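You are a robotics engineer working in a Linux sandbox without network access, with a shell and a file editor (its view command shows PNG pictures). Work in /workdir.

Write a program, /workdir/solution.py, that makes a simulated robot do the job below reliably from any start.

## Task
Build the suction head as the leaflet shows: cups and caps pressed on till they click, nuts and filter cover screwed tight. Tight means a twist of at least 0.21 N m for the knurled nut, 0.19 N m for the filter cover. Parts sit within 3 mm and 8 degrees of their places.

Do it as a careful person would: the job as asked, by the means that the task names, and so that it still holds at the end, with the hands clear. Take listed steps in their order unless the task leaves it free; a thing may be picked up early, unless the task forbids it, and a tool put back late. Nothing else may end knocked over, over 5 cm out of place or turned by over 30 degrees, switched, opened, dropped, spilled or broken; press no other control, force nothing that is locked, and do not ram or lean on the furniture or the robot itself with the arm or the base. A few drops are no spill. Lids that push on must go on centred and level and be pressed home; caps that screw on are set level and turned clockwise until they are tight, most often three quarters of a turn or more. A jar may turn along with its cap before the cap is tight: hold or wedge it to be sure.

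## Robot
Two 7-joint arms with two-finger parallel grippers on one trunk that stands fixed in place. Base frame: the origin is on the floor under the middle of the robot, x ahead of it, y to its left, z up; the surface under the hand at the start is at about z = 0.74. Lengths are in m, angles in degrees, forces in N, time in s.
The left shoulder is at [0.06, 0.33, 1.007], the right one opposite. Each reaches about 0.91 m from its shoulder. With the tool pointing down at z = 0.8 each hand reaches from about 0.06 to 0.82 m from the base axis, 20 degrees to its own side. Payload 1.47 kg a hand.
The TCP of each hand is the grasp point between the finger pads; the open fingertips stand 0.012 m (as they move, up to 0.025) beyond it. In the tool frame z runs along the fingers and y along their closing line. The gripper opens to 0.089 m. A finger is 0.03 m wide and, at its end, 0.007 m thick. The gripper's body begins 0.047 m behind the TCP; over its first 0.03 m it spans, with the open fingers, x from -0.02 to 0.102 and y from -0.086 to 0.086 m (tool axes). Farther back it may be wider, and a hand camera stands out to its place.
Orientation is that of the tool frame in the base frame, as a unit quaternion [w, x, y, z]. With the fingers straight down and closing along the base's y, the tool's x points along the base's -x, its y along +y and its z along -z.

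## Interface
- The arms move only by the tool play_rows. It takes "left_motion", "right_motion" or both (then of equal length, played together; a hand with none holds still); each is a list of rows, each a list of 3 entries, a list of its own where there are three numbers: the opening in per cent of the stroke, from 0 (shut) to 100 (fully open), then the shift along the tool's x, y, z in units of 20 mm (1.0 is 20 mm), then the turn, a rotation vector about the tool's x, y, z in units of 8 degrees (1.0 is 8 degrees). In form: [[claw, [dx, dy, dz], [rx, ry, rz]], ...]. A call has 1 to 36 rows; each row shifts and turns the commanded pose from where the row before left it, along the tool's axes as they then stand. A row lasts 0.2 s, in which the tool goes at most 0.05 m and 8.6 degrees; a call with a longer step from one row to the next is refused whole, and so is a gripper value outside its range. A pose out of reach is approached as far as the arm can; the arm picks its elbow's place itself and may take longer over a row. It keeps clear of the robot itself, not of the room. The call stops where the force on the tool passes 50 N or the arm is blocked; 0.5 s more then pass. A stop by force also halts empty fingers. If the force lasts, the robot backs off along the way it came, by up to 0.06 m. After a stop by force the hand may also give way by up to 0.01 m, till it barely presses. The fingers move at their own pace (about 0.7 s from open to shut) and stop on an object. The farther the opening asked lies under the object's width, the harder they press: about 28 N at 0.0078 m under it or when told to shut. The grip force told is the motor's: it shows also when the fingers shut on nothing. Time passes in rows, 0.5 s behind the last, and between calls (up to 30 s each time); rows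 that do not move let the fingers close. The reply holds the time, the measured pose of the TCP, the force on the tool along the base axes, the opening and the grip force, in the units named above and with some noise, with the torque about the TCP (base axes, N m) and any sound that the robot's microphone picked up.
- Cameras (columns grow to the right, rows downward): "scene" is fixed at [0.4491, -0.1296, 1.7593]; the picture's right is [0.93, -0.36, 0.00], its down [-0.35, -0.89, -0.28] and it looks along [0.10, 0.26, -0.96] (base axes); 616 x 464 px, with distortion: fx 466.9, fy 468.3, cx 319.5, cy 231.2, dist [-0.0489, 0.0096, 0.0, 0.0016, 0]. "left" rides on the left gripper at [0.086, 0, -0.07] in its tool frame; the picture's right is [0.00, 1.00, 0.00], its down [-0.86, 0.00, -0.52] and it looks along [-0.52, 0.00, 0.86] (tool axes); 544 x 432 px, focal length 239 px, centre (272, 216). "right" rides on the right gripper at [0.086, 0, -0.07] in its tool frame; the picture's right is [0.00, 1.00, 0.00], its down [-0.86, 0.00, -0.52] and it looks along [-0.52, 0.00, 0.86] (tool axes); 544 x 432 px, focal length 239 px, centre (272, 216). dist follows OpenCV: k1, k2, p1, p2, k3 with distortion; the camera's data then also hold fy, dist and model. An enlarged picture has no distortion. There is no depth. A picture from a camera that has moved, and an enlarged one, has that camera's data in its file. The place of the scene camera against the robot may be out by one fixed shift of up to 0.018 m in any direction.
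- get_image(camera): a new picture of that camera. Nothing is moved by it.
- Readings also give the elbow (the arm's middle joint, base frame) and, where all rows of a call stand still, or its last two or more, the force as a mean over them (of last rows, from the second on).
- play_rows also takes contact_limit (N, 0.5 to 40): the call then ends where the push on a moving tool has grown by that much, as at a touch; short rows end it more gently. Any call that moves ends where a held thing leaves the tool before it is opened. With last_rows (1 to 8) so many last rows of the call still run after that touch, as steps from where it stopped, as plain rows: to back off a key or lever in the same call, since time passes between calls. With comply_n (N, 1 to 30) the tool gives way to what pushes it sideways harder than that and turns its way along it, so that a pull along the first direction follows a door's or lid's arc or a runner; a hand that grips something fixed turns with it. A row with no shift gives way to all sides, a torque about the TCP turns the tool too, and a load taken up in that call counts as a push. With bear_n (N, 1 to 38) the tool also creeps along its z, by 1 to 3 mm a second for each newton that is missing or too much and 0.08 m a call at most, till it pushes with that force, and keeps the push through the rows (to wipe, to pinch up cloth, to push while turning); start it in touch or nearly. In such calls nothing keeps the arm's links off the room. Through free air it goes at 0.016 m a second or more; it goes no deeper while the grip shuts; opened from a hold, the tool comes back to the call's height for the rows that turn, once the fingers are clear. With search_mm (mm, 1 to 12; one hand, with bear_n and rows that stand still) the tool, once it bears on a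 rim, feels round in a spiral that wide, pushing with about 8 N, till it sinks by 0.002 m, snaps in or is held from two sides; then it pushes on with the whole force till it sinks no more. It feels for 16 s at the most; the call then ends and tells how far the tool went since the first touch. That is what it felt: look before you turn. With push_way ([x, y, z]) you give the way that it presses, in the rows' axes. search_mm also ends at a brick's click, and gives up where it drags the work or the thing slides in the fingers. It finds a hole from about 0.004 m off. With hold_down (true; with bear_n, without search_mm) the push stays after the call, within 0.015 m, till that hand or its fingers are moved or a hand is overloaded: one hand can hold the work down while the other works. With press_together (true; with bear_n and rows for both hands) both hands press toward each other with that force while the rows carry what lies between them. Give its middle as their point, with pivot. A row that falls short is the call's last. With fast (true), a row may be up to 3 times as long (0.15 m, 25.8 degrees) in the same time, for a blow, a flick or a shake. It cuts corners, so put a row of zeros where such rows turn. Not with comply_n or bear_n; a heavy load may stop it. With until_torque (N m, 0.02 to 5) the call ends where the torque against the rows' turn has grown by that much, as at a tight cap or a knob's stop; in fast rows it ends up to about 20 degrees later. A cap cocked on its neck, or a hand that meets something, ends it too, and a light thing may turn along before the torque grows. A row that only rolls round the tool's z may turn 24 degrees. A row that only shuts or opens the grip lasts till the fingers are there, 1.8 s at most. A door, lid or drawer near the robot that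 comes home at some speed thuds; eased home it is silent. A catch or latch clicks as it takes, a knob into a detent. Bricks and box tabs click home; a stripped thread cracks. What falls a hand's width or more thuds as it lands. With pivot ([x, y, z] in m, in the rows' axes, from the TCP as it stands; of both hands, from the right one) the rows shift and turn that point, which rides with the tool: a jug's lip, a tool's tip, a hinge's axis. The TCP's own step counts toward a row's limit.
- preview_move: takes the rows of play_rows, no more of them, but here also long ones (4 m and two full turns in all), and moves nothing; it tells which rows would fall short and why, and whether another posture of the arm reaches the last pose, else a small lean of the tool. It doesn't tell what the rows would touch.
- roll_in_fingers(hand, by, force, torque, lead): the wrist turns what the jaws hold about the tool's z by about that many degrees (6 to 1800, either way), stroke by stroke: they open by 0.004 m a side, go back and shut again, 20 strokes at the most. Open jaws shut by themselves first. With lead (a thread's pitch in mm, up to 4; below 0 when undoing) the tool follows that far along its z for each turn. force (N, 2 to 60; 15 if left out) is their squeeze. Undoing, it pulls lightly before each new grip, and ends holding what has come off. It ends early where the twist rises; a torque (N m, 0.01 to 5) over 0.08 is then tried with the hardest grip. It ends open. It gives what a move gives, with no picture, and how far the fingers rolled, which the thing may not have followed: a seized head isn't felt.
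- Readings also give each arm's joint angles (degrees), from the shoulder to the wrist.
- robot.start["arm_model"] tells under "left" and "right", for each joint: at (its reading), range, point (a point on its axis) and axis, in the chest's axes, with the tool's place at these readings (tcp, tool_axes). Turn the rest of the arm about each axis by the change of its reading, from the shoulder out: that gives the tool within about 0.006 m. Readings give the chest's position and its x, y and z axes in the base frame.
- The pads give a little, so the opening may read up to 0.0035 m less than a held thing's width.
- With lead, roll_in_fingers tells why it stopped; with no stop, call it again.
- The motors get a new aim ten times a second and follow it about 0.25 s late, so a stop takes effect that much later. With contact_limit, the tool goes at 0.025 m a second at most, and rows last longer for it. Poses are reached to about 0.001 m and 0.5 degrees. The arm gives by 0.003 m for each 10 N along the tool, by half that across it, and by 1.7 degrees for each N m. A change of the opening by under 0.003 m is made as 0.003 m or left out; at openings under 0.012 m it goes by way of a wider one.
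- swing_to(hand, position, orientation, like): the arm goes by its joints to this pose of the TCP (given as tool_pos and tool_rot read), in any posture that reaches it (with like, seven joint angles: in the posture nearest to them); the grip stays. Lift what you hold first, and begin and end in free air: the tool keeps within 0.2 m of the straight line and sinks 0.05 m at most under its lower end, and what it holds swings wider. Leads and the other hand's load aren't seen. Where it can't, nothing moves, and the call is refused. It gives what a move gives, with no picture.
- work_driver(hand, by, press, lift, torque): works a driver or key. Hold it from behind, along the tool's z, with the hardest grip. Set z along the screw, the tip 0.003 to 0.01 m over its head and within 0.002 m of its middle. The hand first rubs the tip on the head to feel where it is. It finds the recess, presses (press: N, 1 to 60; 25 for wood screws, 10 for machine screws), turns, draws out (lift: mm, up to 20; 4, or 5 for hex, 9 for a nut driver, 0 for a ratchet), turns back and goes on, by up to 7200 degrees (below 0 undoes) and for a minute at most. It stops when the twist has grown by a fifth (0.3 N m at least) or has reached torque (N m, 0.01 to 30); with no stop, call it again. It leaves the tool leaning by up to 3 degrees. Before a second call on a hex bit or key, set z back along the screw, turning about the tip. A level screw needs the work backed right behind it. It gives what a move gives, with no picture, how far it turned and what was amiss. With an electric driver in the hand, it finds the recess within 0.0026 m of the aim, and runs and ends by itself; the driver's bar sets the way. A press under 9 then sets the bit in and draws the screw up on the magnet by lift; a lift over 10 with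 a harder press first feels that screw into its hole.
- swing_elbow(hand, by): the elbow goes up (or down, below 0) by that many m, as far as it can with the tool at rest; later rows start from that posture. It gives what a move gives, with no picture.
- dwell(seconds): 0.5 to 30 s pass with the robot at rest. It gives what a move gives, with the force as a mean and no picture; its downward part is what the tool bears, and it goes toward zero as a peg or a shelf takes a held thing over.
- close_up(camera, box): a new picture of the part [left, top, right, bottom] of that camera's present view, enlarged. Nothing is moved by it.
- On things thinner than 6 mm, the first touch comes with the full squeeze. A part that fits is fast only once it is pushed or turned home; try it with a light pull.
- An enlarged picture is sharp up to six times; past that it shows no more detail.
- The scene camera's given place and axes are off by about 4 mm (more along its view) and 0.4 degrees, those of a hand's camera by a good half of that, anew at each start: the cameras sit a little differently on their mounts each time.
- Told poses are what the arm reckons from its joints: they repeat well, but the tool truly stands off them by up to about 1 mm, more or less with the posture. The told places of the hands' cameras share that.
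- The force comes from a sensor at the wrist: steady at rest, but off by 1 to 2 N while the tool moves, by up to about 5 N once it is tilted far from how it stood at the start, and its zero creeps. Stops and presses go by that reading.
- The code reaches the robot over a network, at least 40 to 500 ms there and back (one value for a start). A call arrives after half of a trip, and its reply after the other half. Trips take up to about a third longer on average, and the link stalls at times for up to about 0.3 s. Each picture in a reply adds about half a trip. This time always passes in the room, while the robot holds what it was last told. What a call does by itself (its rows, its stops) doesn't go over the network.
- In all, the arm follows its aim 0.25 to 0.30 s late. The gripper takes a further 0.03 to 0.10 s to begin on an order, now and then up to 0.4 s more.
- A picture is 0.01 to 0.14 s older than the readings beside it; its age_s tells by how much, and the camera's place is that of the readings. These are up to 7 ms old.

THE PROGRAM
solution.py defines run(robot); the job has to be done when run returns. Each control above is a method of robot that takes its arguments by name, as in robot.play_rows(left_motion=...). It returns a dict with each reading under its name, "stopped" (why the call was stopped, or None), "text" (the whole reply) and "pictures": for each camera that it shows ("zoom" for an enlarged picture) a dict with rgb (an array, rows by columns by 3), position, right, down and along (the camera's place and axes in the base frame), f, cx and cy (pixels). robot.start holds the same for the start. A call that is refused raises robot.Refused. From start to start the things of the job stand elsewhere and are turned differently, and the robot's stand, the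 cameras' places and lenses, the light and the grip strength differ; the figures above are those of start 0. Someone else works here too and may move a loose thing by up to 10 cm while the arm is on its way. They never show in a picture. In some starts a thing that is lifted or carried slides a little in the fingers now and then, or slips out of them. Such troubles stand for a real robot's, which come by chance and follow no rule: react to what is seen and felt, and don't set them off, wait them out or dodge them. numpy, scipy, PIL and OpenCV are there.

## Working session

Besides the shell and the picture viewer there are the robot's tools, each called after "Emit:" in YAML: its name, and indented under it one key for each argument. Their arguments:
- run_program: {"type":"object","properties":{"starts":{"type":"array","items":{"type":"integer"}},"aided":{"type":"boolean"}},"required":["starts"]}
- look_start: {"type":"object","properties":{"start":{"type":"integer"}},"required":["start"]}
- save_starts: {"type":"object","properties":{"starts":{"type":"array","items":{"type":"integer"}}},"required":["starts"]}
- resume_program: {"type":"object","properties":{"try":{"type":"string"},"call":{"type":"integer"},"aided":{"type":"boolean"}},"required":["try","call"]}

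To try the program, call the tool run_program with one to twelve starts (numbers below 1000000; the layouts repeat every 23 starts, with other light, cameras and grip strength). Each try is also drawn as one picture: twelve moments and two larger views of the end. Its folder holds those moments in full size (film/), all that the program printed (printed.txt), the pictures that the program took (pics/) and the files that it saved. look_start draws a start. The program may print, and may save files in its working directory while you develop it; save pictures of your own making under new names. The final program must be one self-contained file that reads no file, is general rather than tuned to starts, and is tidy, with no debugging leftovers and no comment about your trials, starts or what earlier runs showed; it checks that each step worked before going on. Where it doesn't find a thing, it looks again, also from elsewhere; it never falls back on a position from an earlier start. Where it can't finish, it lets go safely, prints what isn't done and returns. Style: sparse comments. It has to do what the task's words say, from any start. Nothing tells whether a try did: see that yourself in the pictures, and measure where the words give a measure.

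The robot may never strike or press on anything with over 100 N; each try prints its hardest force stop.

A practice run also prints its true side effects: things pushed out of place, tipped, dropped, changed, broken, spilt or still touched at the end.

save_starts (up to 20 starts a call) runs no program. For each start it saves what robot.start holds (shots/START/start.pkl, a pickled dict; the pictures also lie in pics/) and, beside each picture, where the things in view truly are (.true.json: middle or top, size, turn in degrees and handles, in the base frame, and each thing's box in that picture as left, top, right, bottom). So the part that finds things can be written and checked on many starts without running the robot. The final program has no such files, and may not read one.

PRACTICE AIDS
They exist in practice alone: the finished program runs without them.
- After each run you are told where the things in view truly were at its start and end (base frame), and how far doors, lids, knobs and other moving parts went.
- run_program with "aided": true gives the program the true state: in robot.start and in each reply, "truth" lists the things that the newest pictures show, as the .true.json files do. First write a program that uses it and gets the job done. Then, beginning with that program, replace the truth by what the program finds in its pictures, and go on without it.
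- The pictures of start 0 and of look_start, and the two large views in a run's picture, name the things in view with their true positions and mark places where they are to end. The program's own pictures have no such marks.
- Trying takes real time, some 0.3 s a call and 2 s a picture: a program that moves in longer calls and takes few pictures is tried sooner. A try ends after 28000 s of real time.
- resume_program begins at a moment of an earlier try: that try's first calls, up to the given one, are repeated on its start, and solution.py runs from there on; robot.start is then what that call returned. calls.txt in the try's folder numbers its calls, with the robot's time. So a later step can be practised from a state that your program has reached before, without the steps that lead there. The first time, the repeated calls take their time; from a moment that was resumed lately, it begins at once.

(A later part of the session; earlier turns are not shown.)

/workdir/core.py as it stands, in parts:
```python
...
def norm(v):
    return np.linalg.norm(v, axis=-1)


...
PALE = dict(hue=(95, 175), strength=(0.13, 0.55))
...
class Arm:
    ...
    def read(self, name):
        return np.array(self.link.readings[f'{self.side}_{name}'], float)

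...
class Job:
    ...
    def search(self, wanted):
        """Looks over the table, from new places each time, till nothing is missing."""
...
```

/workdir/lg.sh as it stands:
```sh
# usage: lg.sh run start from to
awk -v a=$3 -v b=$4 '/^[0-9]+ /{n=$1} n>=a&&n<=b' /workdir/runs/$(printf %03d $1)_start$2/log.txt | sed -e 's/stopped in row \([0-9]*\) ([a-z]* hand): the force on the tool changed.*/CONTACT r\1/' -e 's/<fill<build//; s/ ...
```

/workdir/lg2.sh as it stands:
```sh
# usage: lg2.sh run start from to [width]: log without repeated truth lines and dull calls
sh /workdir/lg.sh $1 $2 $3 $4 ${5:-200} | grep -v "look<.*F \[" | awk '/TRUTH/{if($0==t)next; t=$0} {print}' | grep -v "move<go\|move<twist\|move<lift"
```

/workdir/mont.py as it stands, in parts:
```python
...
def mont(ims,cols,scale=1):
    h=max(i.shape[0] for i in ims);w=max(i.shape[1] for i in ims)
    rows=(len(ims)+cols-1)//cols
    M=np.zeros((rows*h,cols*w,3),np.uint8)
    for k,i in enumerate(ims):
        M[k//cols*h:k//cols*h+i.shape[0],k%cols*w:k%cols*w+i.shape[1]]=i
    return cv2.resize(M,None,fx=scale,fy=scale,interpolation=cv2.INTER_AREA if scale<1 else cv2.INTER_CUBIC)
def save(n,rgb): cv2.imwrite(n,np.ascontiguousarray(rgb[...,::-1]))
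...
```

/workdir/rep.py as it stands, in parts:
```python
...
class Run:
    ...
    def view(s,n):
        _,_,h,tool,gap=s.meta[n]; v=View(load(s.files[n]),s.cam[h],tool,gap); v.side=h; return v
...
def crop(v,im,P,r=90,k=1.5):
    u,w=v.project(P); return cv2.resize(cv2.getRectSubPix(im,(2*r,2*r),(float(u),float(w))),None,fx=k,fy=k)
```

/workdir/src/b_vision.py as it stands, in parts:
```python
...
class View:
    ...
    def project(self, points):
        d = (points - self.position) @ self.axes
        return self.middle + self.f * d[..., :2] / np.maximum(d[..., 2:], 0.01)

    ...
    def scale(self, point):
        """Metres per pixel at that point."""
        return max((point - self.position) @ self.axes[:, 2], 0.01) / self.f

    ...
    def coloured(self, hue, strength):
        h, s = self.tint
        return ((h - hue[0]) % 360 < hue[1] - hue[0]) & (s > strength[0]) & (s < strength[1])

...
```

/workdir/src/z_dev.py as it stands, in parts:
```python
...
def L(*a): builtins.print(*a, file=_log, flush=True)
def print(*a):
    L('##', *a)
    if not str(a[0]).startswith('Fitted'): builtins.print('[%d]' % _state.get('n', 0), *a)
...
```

View /workdir/view/nut.png

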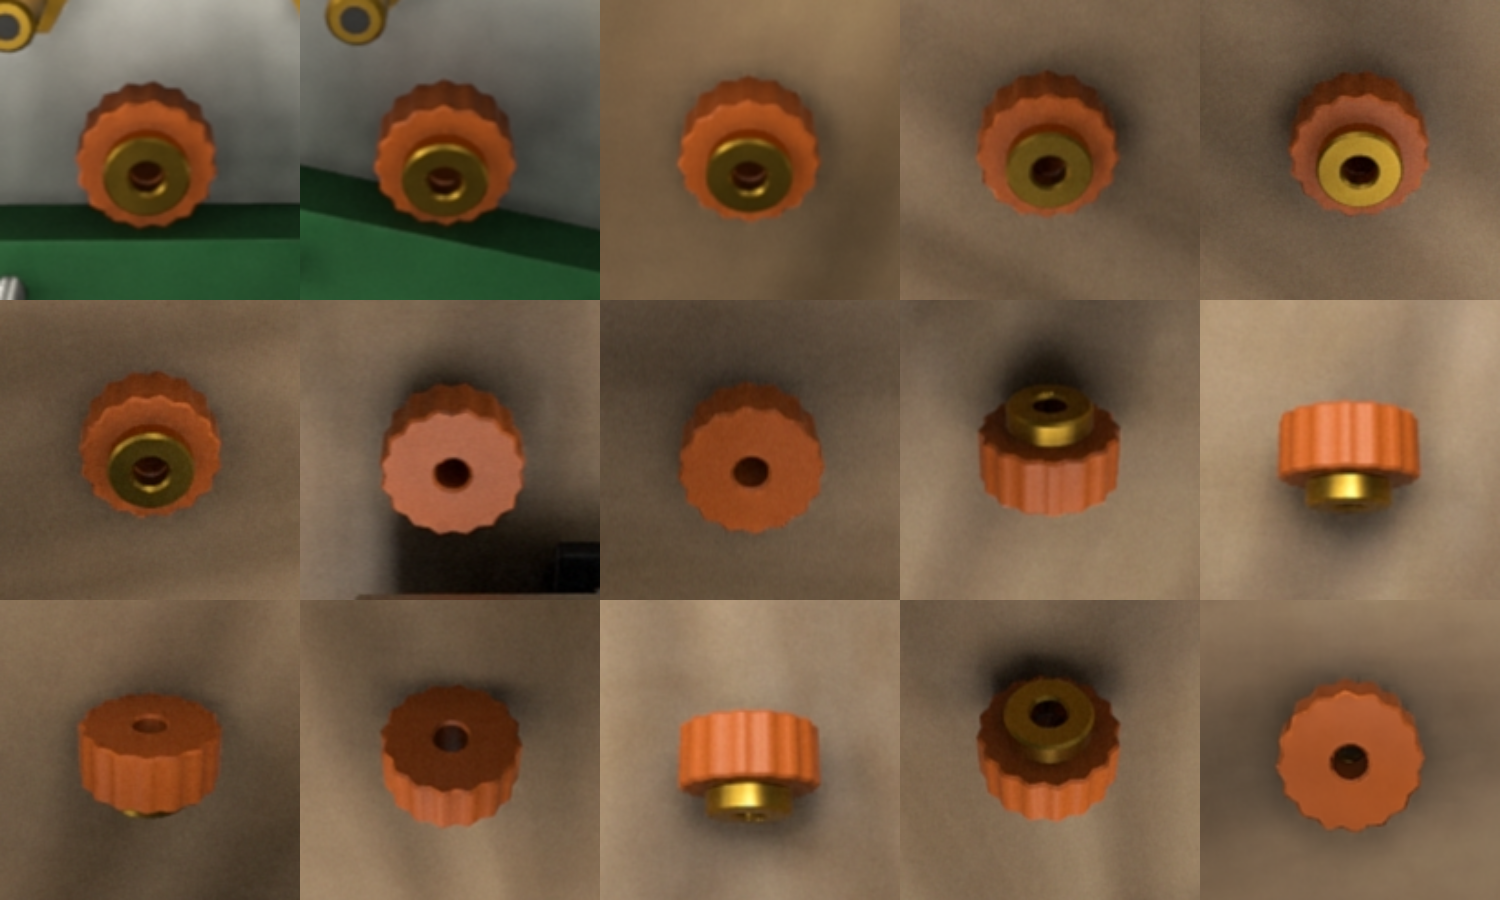

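```bash
cd /workdir && cat > drops.py <<'E'
import re,sys,glob,ast
import numpy as np
for d in sorted(glob.glob('runs/%03d_start*'%int(sys.argv[1]))):
    lines=open(d+'/log.txt').read().split('\n'); n=0; cur=None
    plate=re.findall(r'Plate\(xy=array\(\[(.*?)\]\)',lines[-2]+lines[-3]); plate=np.array([float(x) for x in plate[0].split(',')])
    for i,l in enumerate(lines):
        m=re.match(r'(\d+) ',l)
        if m: n=int(m.group(1))
        if l.startswith('## DROP'):
            at=np.array([float(x) for x in re.search(r'\[(.*)\]',l).group(1).split()]); cur=dict(n=n,at=at,k=l.split()[3],t=None,ev=[],seen=0)
        elif cur:
            if 'TRUTH' in l and cur['seen']<2 and 'pic' in lines[i-1] and 'look' in lines[i-1]:
                t=ast.literal_eval(l[l.index('['):]); cur['seen']+=1
                t=[x for x in t if not (x[3]==0 and x[1][2]>0.7885)] or t
                cur['t']=min(t,key=lambda x:np.linalg.norm(np.array(x[1][:2])-cur['at'][:2])-(0.3 if x[3] else 0)) if t else None
            if l.startswith('##'):
                cur['ev'].append(l)
                if re.match('## (Fitted|FAILED|Stopping)',l):
                    t=cur['t']; e=cur['ev']
                    print(d[9:],cur['n'],cur['k'],t and (np.round((np.array(t[1][:2])-plate)*1e3).astype(int).tolist(),t[1][2],t[2],t[3]),'->',n,l[3:11],'setbacks',sum('Setback' in x for x in e),'notthere',sum('not where' in x for x in e)); cur=None
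E
python drops.py 21
```

```text
start14 62 bar ([99, 43], 0.772, -10.0, 91) -> 484 FAILED t setbacks 8 notthere 4
start14 494 nut ([-41, 231], 0.748, -172.0, 180) -> 762 Fitted:  setbacks 2 notthere 0
start14 1609 cap ([-271, -28], 0.748, 140.0, 89) -> 1668 Fitted:  setbacks 2 notthere 0
start14 1695 ring ([86, 52], 0.746, -94.0, 0) -> 1721 Fitted:  setbacks 1 notthere 0
start14 1783 ring ([-130, 161], 0.746, -93.0, 0) -> 1812 Fitted:  setbacks 1 notthere 0
start14 1853 cup ([-29, -27], 0.795, -174.0, 180) -> 1907 Fitted:  setbacks 1 notthere 0
start14 1920 cup ([-259, -50], 0.757, 156.0, 180) -> 1989 Fitted:  setbacks 1 notthere 0
start14 2000 cup ([-135, -120], 0.754, 160.0, 82) -> 2048 Fitted:  setbacks 1 notthere 0
start14 2058 filter ([-47, -264], 0.751, 93.0, 90) -> 2105 Fitted:  setbacks 1 notthere 0
start18 66 bar ([-5, 236], 0.748, -93.0, 0) -> 91 Fitted:  setbacks 1 notthere 0
start18 114 nut ([212, 209], 0.754, 176.0, 90) -> 171 Fitted:  setbacks 1 notthere 0
start18 488 nut ([15, 250], 0.748, 168.0, 180) -> 724 Stopping setbacks 1 notthere 0
start2 61 bar ([-93, 70], 0.748, -147.0, 0) -> 92 Fitted:  setbacks 1 notthere 0
start2 159 cap ([-244, -205], 0.748, -54.0, 89) -> 217 Fitted:  setbacks 1 notthere 0
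start2 229 cap ([-196, -78], 0.748, -84.0, 89) -> 310 Fitted:  setbacks 3 notthere 0
start2 320 ring ([118, -46], 0.749, -138.0, 90) -> 373 Fitted:  setbacks 2 notthere 0
start2 384 ring ([-110, -10], 0.749, 180.0, 90) -> 416 Fitted:  setbacks 1 notthere 0
start2 428 ring ([-110, -10], 0.749, 180.0, 90) -> 605 FAILED t setbacks 8 notthere 0
start2 1170 cup ([147, -216], 0.754, 77.0, 82) -> 1590 Fitted:  setbacks 1 notthere 8
start2 2387 cup ([-150, -134], 0.754, 10.0, 82) -> 2433 Fitted:  setbacks 1 notthere 0
start2 2443 filter ([-29, -170], 0.795, 69.0, 0) -> 2470 Fitted:  setbacks 1 notthere 0
start21 60 bar ([65, 214], 0.748, -161.0, 0) -> 86 Fitted:  setbacks 1 notthere 0
start21 102 nut ([6, 93], 0.786, -164.0, 180) -> 246 Stopping setbacks 1 notthere 0
start5 86 nut ([-110, 396], 0.748, -172.0, 180) -> 123 Fitted:  setbacks 1 notthere 0
start5 136 nut ([-81, 227], 0.754, 19.0, 90) -> 340 Stopping setbacks 2 notthere 2
start8 63 bar ([-52, 164], 0.748, -98.0, 180) -> 106 Fitted:  setbacks 1 notthere 0
start8 116 nut ([65, 110], 0.753, 22.0, 60) -> 156 Fitted:  setbacks 1 notthere 0
start8 259 cap ([-39, 221], 0.748, 141.0, 90) -> 292 Fitted:  setbacks 1 notthere 0
start8 338 cap ([-19, 127], 0.807, 114.0, 0) -> 548 Fitted:  setbacks 5 notthere 3
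start8 559 ring ([66, 171], 0.746, 108.0, 0) -> 587 Fitted:  setbacks 1 notthere 0
start8 645 ring ([23, 38], 0.784, 97.0, 0) -> 711 FAILED t setbacks 7 notthere 0
start8 748 cup ([-89, -5], 0.757, -19.0, 0) -> 785 Fitted:  setbacks 1 notthere 0
start8 828 cup ([-32, -223], 0.757, 68.0, 0) -> 865 Fitted:  setbacks 1 notthere 0
```

```bash
cd /workdir && for d in runs/013* runs/019* runs/020* runs/021*; do python - $d <<'E'
import sys,re
d=sys.argv[1]; L=open(d+'/log.txt').read().split('\n')
for i,l in enumerate(L):
    if 'left the tool' in l:
        j=max(k for k in range(i) if 'grip<take' in L[k]); t0=int(re.search(r' t(\d+)',L[j]).group(1)); t1=int(re.search(r' t(\d+)',l).group(1))
        p0=re.search(r'\[(.*?)\]',L[j]).group(1); p1=re.search(r'\[(.*?)\]',l).group(1)
        k=next((x for x in L[i:i+30] if 'slipped' in x),'')
        print(d[5:],t1-t0,'s',[round(float(x),2) for x in p0.split()],[round(float(x),2) for x in p1.split()],k[16:32],l.split()[3][-28:])
E
done
```

```text
013_start104 7 s [0.79, -0.21, 0.78] [0.6, -0.24, 0.98] suction cup slip play<move<retreat<travel
013_start105 1 s [0.73, -0.26, 0.78] [0.73, -0.26, 0.8] suction cup slip play<move<lift<take
013_start105 3 s [0.73, -0.26, 0.78] [0.63, 0.04, 0.88] suction cup slip swing<travel<insert<fit
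013_start105 13 s [0.57, -0.36, 0.77] [0.57, 0.03, 0.81]  play<bear<insert<fit
013_start105 1 s [0.42, -0.01, 0.78] [0.42, -0.01, 0.79]  play<move<lift<take
013_start105 5 s [0.55, -0.24, 0.82] [0.55, -0.24, 0.77]  play<grip<take<fill
013_start106 19 s [0.51, 0.07, 0.77] [0.63, 0.09, 0.82]  play<bear<insert<fit
013_start106 1 s [0.76, -0.35, 0.77] [0.76, -0.35, 0.81]  play<move<lift<take
013_start107 1 s [0.59, -0.31, 0.78] [0.59, -0.31, 0.8] suction cup slip play<move<lift<take
013_start107 2 s [0.59, -0.31, 0.78] [0.59, -0.31, 0.86] suction cup slip play<move<go<travel
013_start107 12 s [0.63, -0.38, 0.77] [0.63, -0.08, 0.82]  play<bear<insert<fit
013_start108 0 s [0.43, 0.03, 0.77] [0.43, 0.03, 0.79]  play<move<lift<take
013_start109 5 s [0.41, -0.08, 0.77] [0.48, -0.06, 0.85] stop bar slipped swing<travel<insert<fit
019_start112 53 s [0.49, -0.16, 0.77] [0.68, 0.02, 0.85]  play<move<push_home<press
019_start112 54 s [0.49, -0.16, 0.77] [0.68, 0.02, 0.87]  play<move<lift<press
019_start114 1 s [0.68, -0.06, 0.77] [0.68, -0.06, 0.82] blanking cap sli play<move<lift<take
019_start119 7 s [0.82, -0.27, 0.77] [0.73, -0.13, 0.88] blanking cap sli g<swing_over<travel<put_down
019_start120 4 s [0.35, -0.07, 0.77] [0.62, 0.02, 0.86] blanking cap sli ing<swing_over<travel<insert
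019_start120 1 s [0.45, 0.02, 0.77] [0.45, 0.02, 0.83] spacer ring slip play<move<lift<take
020_start135 2 s [0.48, 0.15, 0.78] [0.53, 0.13, 0.85] blanking cap sli ll3<swing<_dswing<swing_over
020_start137 3 s [0.4, 0.07, 0.77] [0.41, 0.07, 0.83] stop bar slipped ll3<swing<_dswing<swing_over
020_start137 3 s [0.66, 0.22, 0.77] [0.65, 0.22, 0.87] spacer ring slip _call3<play<move<go
020_start139 5 s [0.82, 0.13, 0.77] [0.78, 0.11, 0.85] knurled nut slip ll3<swing<_dswing<swing_over
020_start139 6 s [0.84, 0.17, 0.77] [0.52, 0.33, 0.83] knurled nut slip ll3<swing<_dswing<swing_over
021_start14 2 s [0.32, -0.02, 0.77] [0.32, -0.02, 0.83] blanking cap sli play<move<lift<take
021_start14 4 s [0.8, 0.13, 0.77] [0.73, 0.1, 0.85] spacer ring slip ing<swing_over<travel<insert
021_start14 1 s [0.39, 0.27, 0.77] [0.39, 0.27, 0.83] spacer ring slip play<move<lift<take
021_start2 67 s [0.66, -0.1, 0.78] [0.64, 0.18, 0.86]  play<move<push_home<press
```

```bash
cd /workdir && sh lg2.sh 21 2 318 470 240 | grep -v "swing<\|look<" | sed -e 's/cup [^;]*; *//g; s/filter [^;]*; *//g; s/cover [^;]*; *//g' | cut -c1-210 | head -90
```

```text
318 t759 l grip<take [0.7282 0.1284 0.7672] F [0.6, -0.1, -0.2] Tz -0.02 g 0.0195 27.7 
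## DROP spacer ring at [0.6402 0.1801 0.8328]
321 t764 l grip<swing_over<travel [0.6403 0.18 0.854 ] F [0.5, -0.6, -0.5] Tz -0.01 g 0.0315 0.0 
 TRUTH pic [('ring', [0.566, 0.332, 0.746], 135.0, 0), ('ring', [0.764, 0.331, 0.746], -178.0, 0), ('ring', [0.634, 0.462, 0.746], -58.0, 0), ('ring', [0.723, 0.089, 0.751], -133.0, 76)]
322 t765 l grip<swing_over<travel [0.6403 0.1801 0.854 ] F [0.5, -0.5, -0.5] Tz -0.01 g 0.0 22.7 
 TRUTH pic [('ring', [0.566, 0.332, 0.746], 135.0, 0), ('ring', [0.764, 0.331, 0.746], -178.0, 0), ('ring', [0.634, 0.462, 0.746], -58.0, 0), ('ring', [0.718, 0.079, 0.749], -138.0, 90)]
323 t766 l grip<regain<fit [0.6403 0.1801 0.854 ] F [0.5, -0.5, -0.4] Tz -0.01 g 0.03 0.1 
 share spacer ring 0.00
## Setback: the spacer ring slipped out of the fingers.
327 t770 l grip<recover [0.6303 0.1849 0.8699] F [0.4, 0.1, -0.7] Tz -0.02 g 0.0888 0.1 
 seen in 52 ring [0.5659 0.3322 0.746 ] up1.0 d0.2; ring [0.7208 0.0777 0.746 ] up1.0 d0.7; ring [0.633 0.4626 0.746 ] up1.0 d0.7 missing []
 plan ('left', 'ring [0.7208 0.0777 0.746 ] up1.0 d0.7', array([0.7197, 0.0777, 0.7684]), 'toolz', array([ 0.1 , 0. , -0.99]), 'cost 0.6') True 0.4s
 seen in 53 ring [0.7198 0.0793 0.746 ] up1.0 d0.7 missing []
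 plan ('left', 'ring [0.7198 0.0793 0.746 ] up1.0 d0.7', array([0.7188, 0.0793, 0.7684]), 'toolz', array([ 0.1 , 0. , -0.99]), 'cost 0.1') True 0.4s
335 t780 l grip<take [0.7189 0.0791 0.7882] F [0.3, -0.1, 0.0] Tz -0.01 g 0.0323 0.0 
336 t782 l move<feel<take [0.7194 0.0797 0.7683] F [0.4, -0.2, -0.2] Tz -0.01 g 0.0323 0.0 
337 t783 l grip<take [0.7194 0.0797 0.7683] F [0.4, -0.2, -0.3] Tz -0.01 g 0.0204 27.7 
 TRUTH pic [('ring', [0.566, 0.332, 0.746], 135.0, 0), ('ring', [0.764, 0.331, 0.746], -178.0, 0), ('ring', [0.634, 0.462, 0.746], -58.0, 0), ('ring', [0.718, 0.08, 0.749], -139.0, 90)]
 TRUTH pic [('ring', [0.566, 0.332, 0.746], 135.0, 0), ('ring', [0.764, 0.331, 0.746], -178.0, 0), ('ring', [0.634, 0.462, 0.746], -58.0, 0), ('ring', [0.718, 0.079, 0.81], -139.0, 90)]
 TRUTH pic [('ring', [0.566, 0.332, 0.746], 135.0, 0), ('ring', [0.764, 0.331, 0.746], -178.0, 0), ('ring', [0.634, 0.462, 0.746], -58.0, 0), ('ring', [0.628, 0.185, 0.837], -139.0, 90)]
 TRUTH pic [('ring', [0.566, 0.332, 0.746], 135.0, 0), ('ring', [0.764, 0.331, 0.746], -178.0, 0), ('ring', [0.634, 0.462, 0.746], -58.0, 0), ('ring', [0.629, 0.185, 0.82], -139.0, 90)]
341 t789 l move<feel<insert [0.63 0.1852 0.8332] F [0.3, -0.5, -0.3] Tz -0.01 g 0.0204 28.0 ['CONTACT r4
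 TRUTH pic [('ring', [0.566, 0.332, 0.746], 135.0, 0), ('ring', [0.764, 0.331, 0.746], -178.0, 0), ('ring', [0.634, 0.462, 0.746], -58.0, 0), ('ring', [0.629, 0.185, 0.814], -139.0, 90)]
342 t790 l move<feel<insert [0.6301 0.1851 0.8332] F [-0.1, -0.7, 0.0] Tz 0.0 g 0.0204 28.0 ['CONTACT r3
## The spacer ring has not found its seat; feeling for it.
343 t808 l bear<insert<fit [0.6303 0.2037 0.8216] F [0.2, -0.7, -0.3] Tz -0.01 g 0.012 27.8 ['the left tool went since the first touch: [0.0, 0.0187, -0.0113]', 'stopped in row 6 (left hand): it sank and bears 
 TRUTH pic [('ring', [0.566, 0.332, 0.746], 135.0, 0), ('ring', [0.764, 0.331, 0.746], -178.0, 0), ('ring', [0.634, 0.462, 0.746], -58.0, 0), ('ring', [0.624, 0.204, 0.806], -176.0, 88)]
344 t810 l move<feel<insert [0.6305 0.2037 0.8216] F [0.4, -0.4, -0.6] Tz -0.01 g 0.012 27.8 ['CONTACT r3
345 t811 l move<feel<insert [0.6307 0.2036 0.8216] F [0.6, -0.6, -0.5] Tz -0.01 g 0.012 27.6 ['CONTACT r3
 TRUTH pic [('ring', [0.566, 0.332, 0.746], 135.0, 0), ('ring', [0.764, 0.331, 0.746], -178.0, 0), ('ring', [0.634, 0.462, 0.746], -58.0, 0), ('ring', [0.624, 0.203, 0.867], -176.0, 88)]
## Setback: the spacer ring does not go onto its seat.
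 TRUTH pic [('ring', [0.566, 0.332, 0.746], 135.0, 0), ('ring', [0.764, 0.331, 0.746], -178.0, 0), ('ring', [0.634, 0.462, 0.746], -58.0, 0), ('ring', [0.418, 0.075, 0.812], -179.0, 90)]
 TRUTH pic [('ring', [0.566, 0.332, 0.746], 135.0, 0), ('ring', [0.764, 0.331, 0.746], -178.0, 0), ('ring', [0.634, 0.462, 0.746], -58.0, 0), ('ring', [0.418, 0.076, 0.776], -179.0, 90)]
349 t820 l move<feel<put_down [0.4243 0.0753 0.7667] F [0.1, -0.4, 0.2] Tz -0.01 g 0.012 27.9 ['CONTACT r16
 TRUTH pic [('ring', [0.566, 0.332, 0.746], 135.0, 0), ('ring', [0.764, 0.331, 0.746], -178.0, 0), ('ring', [0.634, 0.462, 0.746], -58.0, 0), ('ring', [0.418, 0.075, 0.751], -179.0, 90)]
350 t821 l move<feel<put_down [0.4242 0.0754 0.7667] F [0.2, -0.4, -0.2] Tz -0.01 g 0.012 27.8 ['CONTACT r3
351 t822 l grip<let_go<put_down [0.4242 0.0754 0.7666] F [0.1, -0.6, -0.4] Tz 0.0 g 0.0315 0.1 
 TRUTH pic [('ring', [0.566, 0.332, 0.746], 135.0, 0), ('ring', [0.764, 0.331, 0.746], -178.0, 0), ('ring', [0.634, 0.462, 0.746], -58.0, 0), ('ring', [0.418, 0.075, 0.749], 180.0, 90)]
 plan ('left', 'ring [0.5659 0.3322 0.746 ] up1.0 d0.2', array([0.5659, 0.3322, 0.767 ]), 'toolz', array([ 0., 0., -1.]), 'cost 0.1') True 0.3s
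353 t826 l grip<approach [0.4241 0.0748 0.8267] F [0.5, -0.4, -0.3] Tz -0.02 g 0.0888 0.1 
 seen in 54 ring [0.5659 0.3319 0.746 ] up1.0 d0.2 missing []
 plan ('left', 'ring [0.5659 0.3319 0.746 ] up1.0 d0.2', array([0.5659, 0.3319, 0.767 ]), 'toolz', array([ 0., 0., -1.]), 'cost -0.5') True 0.3s
360 t839 l grip<take [0.566 0.3316 0.7872] F [0.4, -0.2, -0.2] Tz -0.01 g 0.0323 0.1 
361 t841 l move<feel<take [0.5655 0.3321 0.7668] F [0.5, -0.2, -0.2] Tz -0.01 g 0.0323 0.0 
362 t842 l grip<take [0.5654 0.3321 0.7669] F [0.4, -0.3, -0.1] Tz 0.0 g 0.0199 27.8 
 TRUTH pic [('ring', [0.566, 0.332, 0.807], 135.0, 0), ('ring', [0.764, 0.331, 0.746], -178.0, 0), ('ring', [0.634, 0.462, 0.746], -58.0, 0), ('ring', [0.418, 0.075, 0.749], 180.0, 90)]
 TRUTH pic [('ring', [0.565, 0.332, 0.847], 135.0, 0), ('ring', [0.764, 0.331, 0.746], -178.0, 0), ('ring', [0.634, 0.462, 0.746], -58.0, 0), ('ring', [0.418, 0.075, 0.749], 180.0, 90)]
 TRUTH pic [('ring', [0.63, 0.184, 0.847], 135.0, 0), ('ring', [0.764, 0.331, 0.746], -178.0, 0), ('ring', [0.634, 0.462, 0.746], -58.0, 0), ('ring', [0.418, 0.075, 0.749], 180.0, 90)]
 TRUTH pic [('ring', [0.63, 0.185, 0.835], 135.0, 0), ('ring', [0.764, 0.331, 0.746], -178.0, 0), ('ring', [0.634, 0.462, 0.746], -58.0, 0), ('ring', [0.418, 0.075, 0.749], 180.0, 90)]
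 TRUTH pic [('ring', [0.631, 0.185, 0.817], 135.0, 0), ('ring', [0.764, 0.331, 0.746], -178.0, 0), ('ring', [0.634, 0.462, 0.746], -58.0, 0), ('ring', [0.418, 0.075, 0.749], 180.0, 90)]
368 t851 l move<feel<insert [0.6302 0.1852 0.8099] F [0.3, -0.3, 0.1] Tz -0.01 g 0.0199 27.9 ['CONTACT r10
 TRUTH pic [('ring', [0.631, 0.185, 0.789], 135.0, 0), ('ring', [0.764, 0.331, 0.746], -178.0, 0), ('ring', [0.634, 0.462, 0.746], -58.0, 0), ('ring', [0.418, 0.075, 0.749], 180.0, 90)]
369 t852 l move<feel<insert [0.6298 0.1849 0.81 ] F [1.3, -0.4, 2.7] Tz -0.01 g 0.0199 27.6 
 TRUTH pic [('ring', [0.63, 0.185, 0.789], 135.0, 0), ('ring', [0.764, 0.331, 0.746], -178.0, 0), ('ring', [0.634, 0.462, 0.746], -58.0, 0), ('ring', [0.418, 0.075, 0.749], 180.0, 90)]
370 t854 l grip<let_go<fit [0.6287 0.1851 0.8077] F [0.5, -0.4, -0.4] Tz -0.01 g 0.03 0.1 
 share spacer ring 1.00
## Fitted: spacer ring.
 plan ('left', 'ring [0.4245 0.0754 0.746 ] up1.0 d10.0', array([0.4245, 0.0754, 0.767 ]), 'toolz', array([ 0., 0., -1.]), 'cost 0.0') True 0.9s
374 t859 l grip<approach [0.6293 0.185 0.8674] F [0.5, -0.4, -0.8] Tz 0.0 g 0.0884 0.0 
 seen in 56 ring [0.4188 0.0747 0.746 ] up1.0 d0.5; cup [ 0.4446 -0.046 0.757 ] up1.0 d1.3 missing []
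 plan ('left', 'ring [0.4188 0.0747 0.746 ] up1.0 d0.5', array([0.4188, 0.0747, 0.767 ]), 'toolz', array([ 0., 0., -1.]), 'cost -0.5') True 0.8s
380 t866 l grip<take [0.4186 0.0745 0.7871] F [0.4, -0.3, -0.3] Tz -0.01 g 0.0323 0.0 
381 t868 l move<feel<take [0.4186 0.0747 0.7667] F [0.3, -0.2, -0.2] Tz 0.0 g 0.0323 0.0 
382 t870 l grip<take [0.4187 0.0745 0.767 ] F [0.3, -0.1, -0.2] Tz 0.0 g 0.0212 27.6 
## DROP spacer ring at [0.4907 0.113 0.8192]
385 t873 l grip<swing_over<travel [0.4908 0.1132 0.8404] F [0.2, -0.4, -0.4] Tz -0.01 g 0.0319 0.0 
 TRUTH pic [('ring', [0.63, 0.185, 0.789], 135.0, 0), ('ring', [0.764, 0.331, 0.746], -178.0, 0), ('ring', [0.634, 0.462, 0.746], -58.0, 0), ('ring', [0.49, 0.114, 0.749], -180.0, 90)]
386 t875 l grip<swing_over<travel [0.4908 0.1132 0.8404] F [0.3, -0.4, -0.5] Tz -0.02 g 0.0 22.1 
 TRUTH pic [('ring', [0.63, 0.185, 0.789], 135.0, 0), ('ring', [0.764, 0.331, 0.746], -178.0, 0), ('ring', [0.634, 0.462, 0.746], -58.0, 0), ('ring', [0.49, 0.114, 0.749], 180.0, 90)]
387 t876 l grip<regain<fit [0.4908 0.1132 0.8404] F [0.4, -0.4, -0.4] Tz -0.02 g 0.03 0.0 
 share spacer ring 0.00
## Setback: the spacer ring slipped out of the fingers.
391 t882 l grip<recover [0.5699 0.1846 0.8697] F [0.4, -0.4, -0.5] Tz -0.01 g 0.0888 0.0 
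 seen in 58 ring [0.7639 0.3304 0.746 ] up1.0 d0.5; ring [0.4901 0.1116 0.746 ] up1.0 d0.6; filter [ 0.4358 -0.1475 0
 plan ('left', 'ring [0.4901 0.1116 0.746 ] up1.0 d0.6', array([0.4901, 0.1116, 0.767 ]), 'toolz', array([ 0., 0., -1.]), 'cost 0.1') True 0.4s
 seen in 59 ring [0.4906 0.1137 0.75 ] up0.0 d0.4; ring [0.559 0.0817 0.746 ] up1.0 d1.3 missing []
 plan ('left', 'ring [0.7639 0.3304 0.746 ] up1.0 d0.5', array([0.7632, 0.3311, 0.7684]), 'toolz', array([ 0.07, -0.07, -0.99]), 'cost 0.6') True 1.1s
 seen in 60 ring [0.7634 0.3309 0.746 ] up1.0 d0.2 missing []
 plan ('left', 'ring [0.7634 0.3309 0.746 ] up1.0 d0.2', array([0.7627, 0.3316, 0.7684]), 'toolz', array([ 0.07, -0.07, -0.99]), 'cost 0.1') True 1.0s
404 t900 l grip<take [0.7625 0.3318 0.7882] F [0.5, -0.2, -0.2] Tz -0.03 g 0.0315 0.0 
405 t902 l move<feel<take [0.7628 0.3318 0.7687] F [0.4, -0.4, -0.2] Tz -0.01 g 0.0315 0.0 
406 t903 l grip<take [0.7627 0.3318 0.7683] F [0.4, -0.5, -0.2] Tz -0.01 g 0.0199 27.5 
 TRUTH pic [('ring', [0.63, 0.185, 0.789], 135.0, 0), ('ring', [0.763, 0.331, 0.805], -178.0, 0), ('ring', [0.634, 0.462, 0.746], -58.0, 0), ('ring', [0.49, 0.114, 0.749], 180.0, 90)]
 TRUTH pic [('ring', [0.63, 0.185, 0.789], 135.0, 0), ('ring', [0.763, 0.33, 0.826], -178.0, 0), ('ring', [0.634, 0.462, 0.746], -58.0, 0), ('ring', [0.49, 0.114, 0.749], 180.0, 90)]
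 TRUTH pic [('ring', [0.63, 0.185, 0.789], 135.0, 0), ('ring', [0.57, 0.185, 0.835], -178.0, 0), ('ring', [0.634, 0.462, 0.746], -58.0, 0), ('ring', [0.49, 0.114, 0.749], 180.0, 90)]
 TRUTH pic [('ring', [0.63, 0.185, 0.789], 135.0, 0), ('ring', [0.57, 0.185, 0.817], -178.0, 0), ('ring', [0.634, 0.462, 0.746], -58.0, 0), ('ring', [0.49, 0.114, 0.749], 180.0, 90)]
411 t912 l move<feel<insert [0.5698 0.1855 0.8113] F [0.3, -0.4, -0.1] Tz -0.01 g 0.0199 28.2 ['CONTACT r10
 TRUTH pic [('ring', [0.63, 0.185, 0.789], 135.0, 0), ('ring', [0.571, 0.185, 0.789], -178.0, 0), ('ring', [0.634, 0.462, 0.746], -58.0, 0), ('ring', [0.49, 0.114, 0.749], 180.0, 90)]
412 t913 l move<feel<insert [0.5696 0.1858 0.8113] F [1.1, -0.6, 2.4] Tz 0.0 g 0.0199 27.8 
 TRUTH pic [('ring', [0.63, 0.185, 0.789], 135.0, 0), ('ring', [0.57, 0.185, 0.789], -178.0, 0), ('ring', [0.634, 0.462, 0.746], -58.0, 0), ('ring', [0.49, 0.114, 0.749], 180.0, 90)]
```

```bash
cd /workdir && cat > pick.py <<'E'
# collects (run,start,pic,truth pose) of a kind of part from aided logs
import re,glob,ast,numpy as np
def cases(runs,kind):
    out=[]
    for run in runs:
      for d in sorted(glob.glob('runs/%03d_start*'%run)):
        lines=open(d+'/log.txt').read().split('\n')
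        for i,l in enumerate(lines):
            m=re.match(r'\d+ \w look<(\w+).* pic (\d+)',l)
            if m and 'TRUTH' in lines[i+1]:
                for t in ast.literal_eval(lines[i+1][lines[i+1].index('['):]):
                    if t[0]==kind: out.append((run,int(d.split('start')[1]),int(m.group(2)),m.group(1),np.array(t[1]),t[2],t[3]))
    return out
E
cat > t_ring.py <<'E'
from rep import *
from pick import cases
ims=[]; RR={}; last=[]
for run,st,n,who,P,yaw,tilt in cases([21],'ring'):
    if tilt<30 and not 0.78<P[2]<0.7865: continue
    R=RR.setdefault((run,st),None) or Run(run,st); RR[run,st]=R; v=R.view(n); uv=v.project(P)
    if not(20<uv[0]<v.shape[1]-20 and 20<uv[1]<v.shape[0]-20) or v.scale(P)>0.0007: continue
    key=(st,tuple(P.round(2))); 
    if last.count(key)>=4: continue
    last.append(key)
    r=int(0.03/v.scale(P)); im=v.picture['rgb']; m=v.coloured(**PALE); o=im.copy(); o[m]=(o[m]*.5+np.array([255,0,255])*.5).astype(np.uint8)
    a=np.vstack([cv2.resize(crop(v,x,P,r,1),(190,190)) for x in (im,o)]); cv2.putText(a,'%d:%d t%d'%(st,n,tilt),(3,14),0,.5,(255,255,0)); ims.append(a)
print(len(ims)); save('view/ring.png',mont(ims[:24],8))
E
python t_ring.py
```

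```text
11
```

View /workdir/view/ring.png

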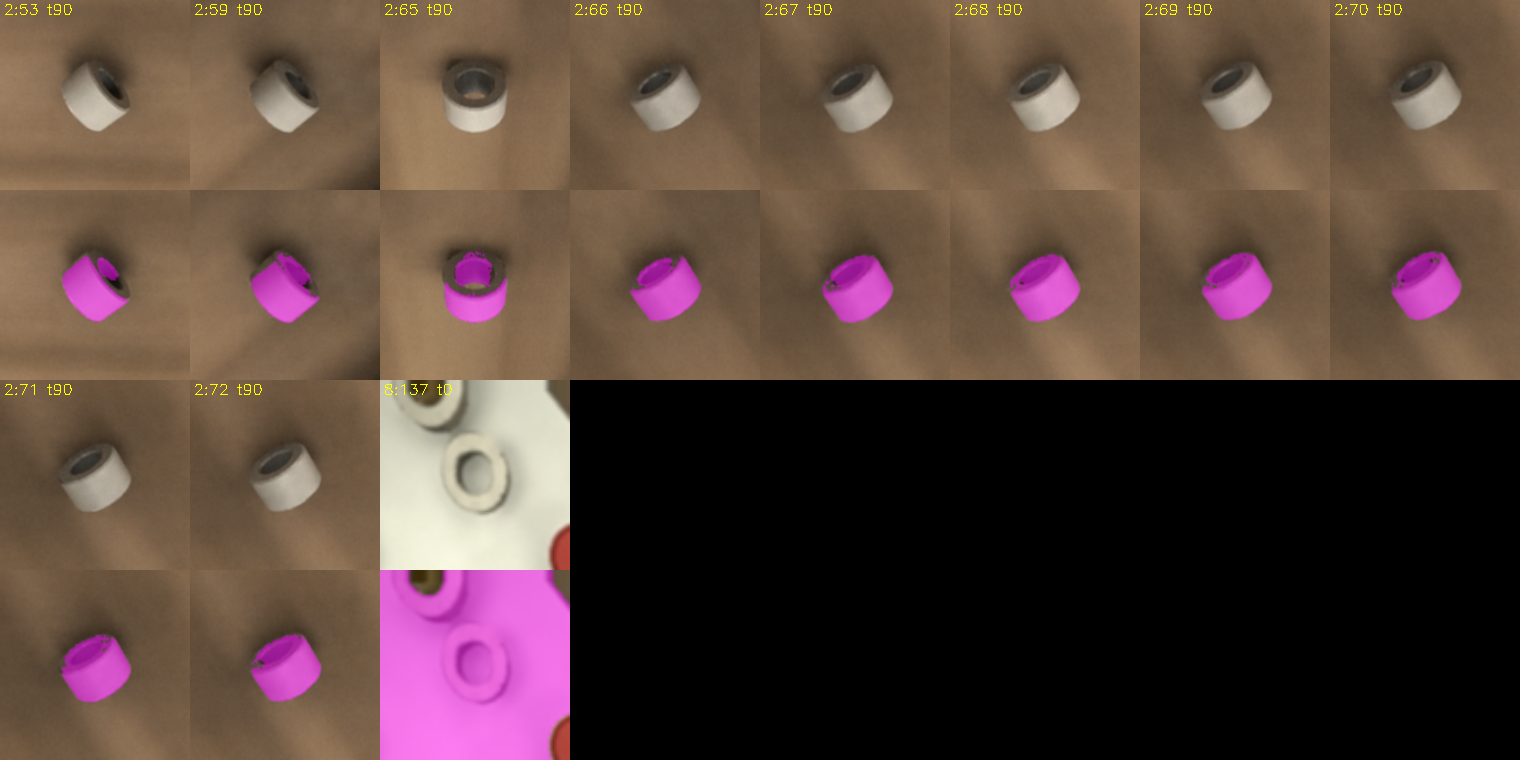

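```bash
cd /workdir && sh lg2.sh 21 2 417 500 240 | grep "^##\|plan\|seen in\|grip<take\|feel<" | sed -e 's/cup [^;]*; *//g; s/filter [^;]*; *//g; s/cover [^;]*; *//g; s/array//g' | cut -c1-150 | head -42
```

```text
 seen in 62 ring [0.6337 0.462 0.746 ] up1.0 d0.2 missing []
 plan ('left', 'ring [0.6337 0.462 0.746 ] up1.0 d0.2', ([0.6337, 0.462 , 0.767 ]), 'toolz', ([ 0., 0., -1.]), 'cost -0.5') True 1.1s
423 t929 l grip<take [0.6339 0.4624 0.7874] F [0.9, -0.6, -0.3] Tz -0.01 g 0.0319 0.0 
424 t931 l move<feel<take [0.6338 0.4624 0.7674] F [0.5, -0.6, -0.2] Tz -0.01 g 0.0319 0.0 
425 t933 l grip<take [0.6338 0.4624 0.7673] F [0.5, -0.5, -0.1] Tz -0.01 g 0.0191 27.3 
## DROP spacer ring at [0.6542 0.1507 0.8471]
## Setback: the spacer ring slipped out of the fingers.
 seen in 64 ring [0.4906 0.1137 0.75 ] up0.0 d0.4; ring [0.8247 0.1795 0.
 plan ('left', 'ring [0.4906 0.1137 0.75 ] up0.0 d0.4', ([0.4906, 0.1314, 0.771 ]), 'toolz', ([ 0. , -0.5 , -0.87]), 'cost 1.3') False 1.2s
 seen in 65 ring [0.4901 0.1074 0.746 ] up1.0 d0.4; filter [ 0.4285 -0.212 0.757 ] up1.0 d2.6 missing []
 plan ('left', 'ring [0.4901 0.1074 0.746 ] up1.0 d0.4', ([0.4901, 0.1074, 0.767 ]), 'toolz', ([ 0., 0., -1.]), 'cost 0.1') True 1.1s
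 seen in 66 ring [0.4896 0.1132 0.746 ] up1.0 d0.6 missing []
 plan ('left', 'ring [0.4896 0.1132 0.746 ] up1.0 d0.6', ([0.4896, 0.1132, 0.767 ]), 'toolz', ([ 0., 0., -1.]), 'cost -0.5') True 0.9s
449 t967 l grip<take [0.4898 0.1137 0.7873] F [0.5, -0.3, -0.2] Tz 0.0 g 0.0323 0.0 
450 t969 l move<feel<take [0.4901 0.1136 0.7671] F [0.6, -0.2, -0.2] Tz 0.0 g 0.0323 0.1 
451 t970 l grip<take [0.4899 0.1137 0.767 ] F [0.6, -0.2, -0.3] Tz 0.0 g 0.0212 28.4 
456 t977 l move<feel<insert [0.6306 0.0656 0.832 ] F [0.8, -0.3, -0.4] Tz -0.01 g 0.0212 27.7 ['CONTACT r4
457 t978 l move<feel<insert [0.6308 0.0655 0.8319] F [0.7, -0.2, -0.2] Tz -0.01 g 0.0212 27.5 ['CONTACT r3
## The spacer ring has not found its seat; feeling for it.
459 t997 l move<feel<insert [0.6319 0.0593 0.8321] F [0.5, -0.3, 0.4] Tz -0.01 g 0.0212 28.0 ['CONTACT r4
460 t999 l move<feel<insert [0.6321 0.0593 0.8321] F [0.7, -0.4, 0.1] Tz -0.01 g 0.0212 28.0 ['CONTACT r4
## Setback: the spacer ring does not go onto its seat.
464 t1007 l move<feel<put_down [0.4249 0.0752 0.7669] F [0.7, -0.6, 0.2] Tz 0.0 g 0.0212 28.3 ['CONTACT r15
465 t1009 l move<feel<put_down [0.4252 0.0753 0.7669] F [0.7, -0.5, 0.1] Tz 0.0 g 0.0212 28.4 ['CONTACT r3
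 plan ('left', 'ring [0.4248 0.0747 0.746 ] up1.0 d10.0', ([0.4248, 0.0747, 0.767 ]), 'toolz', ([ 0., 0., -1.]), 'cost -0.5') True 1.0s
 seen in 67 ring [0.425 0.0746 0.746 ] up1.0 d0.5; cup [ 0.4444 -0.0465 0.757 ] up1.0 d1.3 missing []
 plan ('left', 'ring [0.425 0.0746 0.746 ] up1.0 d0.5', ([0.425 , 0.0746, 0.767 ]), 'toolz', ([ 0., 0., -1.]), 'cost -0.5') True 1.1s
473 t1019 l grip<take [0.4249 0.0752 0.7873] F [0.9, -0.4, -0.3] Tz -0.01 g 0.0315 0.1 
474 t1021 l move<feel<take [0.4252 0.0751 0.7673] F [0.6, -0.5, -0.4] Tz -0.01 g 0.0315 0.1 
475 t1023 l grip<take [0.4251 0.0751 0.7673] F [0.6, -0.5, -0.3] Tz -0.01 g 0.0212 27.8 
480 t1030 l move<feel<insert [0.6308 0.0657 0.8323] F [0.8, -0.2, 0.1] Tz -0.01 g 0.0212 28.4 ['CONTACT r4
481 t1031 l move<feel<insert [0.6308 0.0657 0.8323] F [0.5, -0.3, 0.1] Tz -0.01 g 0.0212 27.6 ['CONTACT r3
## The spacer ring has not found its seat; feeling for it.
483 t1050 l move<feel<insert [0.628 0.0594 0.8321] F [0.4, -0.4, 0.9] Tz 0.0 g 0.0212 28.4 ['CONTACT r4
484 t1051 l move<feel<insert [0.6282 0.0594 0.8321] F [1.1, -0.4, 0.3] Tz 0.0 g 0.0212 28.3 ['CONTACT r4
## Setback: the spacer ring does not go onto its seat.
488 t1060 l move<feel<put_down [0.4252 0.0756 0.7674] F [0.6, -0.7, 0.2] Tz 0.0 g 0.0212 27.6 ['CONTACT r15
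489 t1061 l move<feel<put_down [0.4252 0.0756 0.7674] F [0.6, -0.6, 0.6] Tz -0.01 g 0.0212 28.2 ['CONTACT r3
 plan ('left', 'ring [0.425 0.075 0.746] up1.0 d10.0', ([0.425, 0.075, 0.767]), 'toolz', ([ 0., 0., -1.]), 'cost -0.5') True 1.0s
 seen in 68 ring [0.4254 0.0754 0.746 ] up1.0 d0.5; cup [ 0.4528 -0.0528 0.7545] up0.2 d1.3 missing []
 plan ('left', 'ring [0.4254 0.0754 0.746 ] up1.0 d0.5', ([0.4254, 0.0754, 0.767 ]), 'toolz', ([ 0., 0., -1.]), 'cost -0.5') True 1.3s
497 t1073 l grip<take [0.4254 0.0756 0.7865] F [0.4, -0.5, -0.2] Tz -0.01 g 0.0315 0.0 
```

```bash
cd /workdir && sh lg2.sh 21 2 1165 1300 400 | grep "^##\|plan\|seen in\|grip<take\|feel<\|TRUTH" | sed -e 's/ring [^;]*; *//g; s/filter [^;]*; *//g; s/cover [^;]*; *//g; s/array//g' | cut -c1-200 | head -36
```

```text
1166 t2244 r grip<take [ 0.6448 -0.2829 0.8163] F [-0.1, 0.1, 0.9] Tz 0.04 g 0.0456 0.0 
1167 t2247 r move<feel<take [ 0.6447 -0.2834 0.7745] F [-0.2, 0.0, 0.8] Tz 0.06 g 0.0456 0.1 
1168 t2248 r grip<take [ 0.6449 -0.2829 0.7763] F [-0.9, 0.0, 3.6] Tz 0.06 g 0.0221 27.6 
## DROP suction cup at [ 0.6665 -0.0435 0.8457]
 TRUTH pic [('cup', [0.747, -0.092, 0.754], 77.0, 82), ('cup', [0.57, 0.185, 0.812], -2.0, 0), ('cup', [0.644, 0.161, 0.797], 7.0, 100), ('cup', [0.63, 0.185, 0.812], 160.0, 0)]
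## Setback: the suction cup slipped out of the fingers.
 seen in 207 cup [ 0.7481 -0.0939 0.7545] up0.2 d3.0 missing []
 plan ('right', 'cup [ 0.6491 -0.3186 0.7545] up0.2 d1.9', ([ 0.6452, -0.3091, 0.7718]), 'toolz', ([ 0.19, -0.46, -0.87]), 'cost 2.6') False 0.0s
 seen in 208 missing ['suction cup']
## The suction cup is not where it was; looking again.
 seen in 209 missing ['suction cup']
 seen in 210 filter [ 0.4359 -0.1469 0.757 ] up1.0 d1.1 missing ['suction cup']
 seen in 211 cup [ 0.7445 -0.0929 0.7545] up0.2 d1.7; ring [0.8232 0.1782 0.746 ] up1.0 d0.5 missing ['suction cup']
 seen in 212 filter [ 0.4365 -0.1474 0.757 ] up1.0 d1.0 missing ['suction cup']
 seen in 213 cup [ 0.7446 -0.091 0.7545] up0.2 d1.8; ring [0.8232 0.1782 0.746 ] up1.0 d0.5 missing ['suction cup']
 seen in 214 missing ['suction cup']
 seen in 215 missing ['suction cup']
 seen in 216 missing ['suction cup']
 seen in 217 missing ['suction cup']
 seen in 218 missing ['suction cup']
 seen in 219 cup [0.6455 0.1618 0.7925] up0.2 d1.2; ring [0.8232 0.1782 0.746 ] up1.0 d0.5 missing []
 plan ('left', 'cup [0.6455 0.1618 0.7925] up0.2 d1.2', ([0.6432, 0.1662, 0.8118]), 'toolz', ([ 0., 0., -1.]), 'cost 5.8') False 5.4s
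 seen in 220 missing []
## The suction cup is not where it was; looking again.
 seen in 221 ring [0.8232 0.1782 0.746 ] up1.0 d0.5 missing ['suction cup']
 seen in 222 filter [ 0.4362 -0.1475 0.757 ] up1.0 d1.1 missing ['suction cup']
 seen in 223 cup [ 0.745 -0.0922 0.7545] up0.2 d1.7; ring [0.8232 0.1782 0.746 ] up1.0 d0.5 missing ['suction cup']
 seen in 224 filter [ 0.4354 -0.1474 0.757 ] up1.0 d1.1 missing ['suction cup']
 seen in 225 cup [ 0.7451 -0.0927 0.7545] up0.2 d1.8; ring [0.8232 0.1782 0.746 ] up1.0 d0.5 missing ['suction cup']
 seen in 226 missing ['suction cup']
 seen in 227 missing ['suction cup']
 seen in 228 filter [ 0.4354 -0.1474 0.757 ] up1.0 d1.1 missing ['suction cup']
 seen in 229 missing ['suction cup']
 seen in 230 missing ['suction cup']
 seen in 231 missing ['suction cup']
 seen in 232 missing ['suction cup']
```

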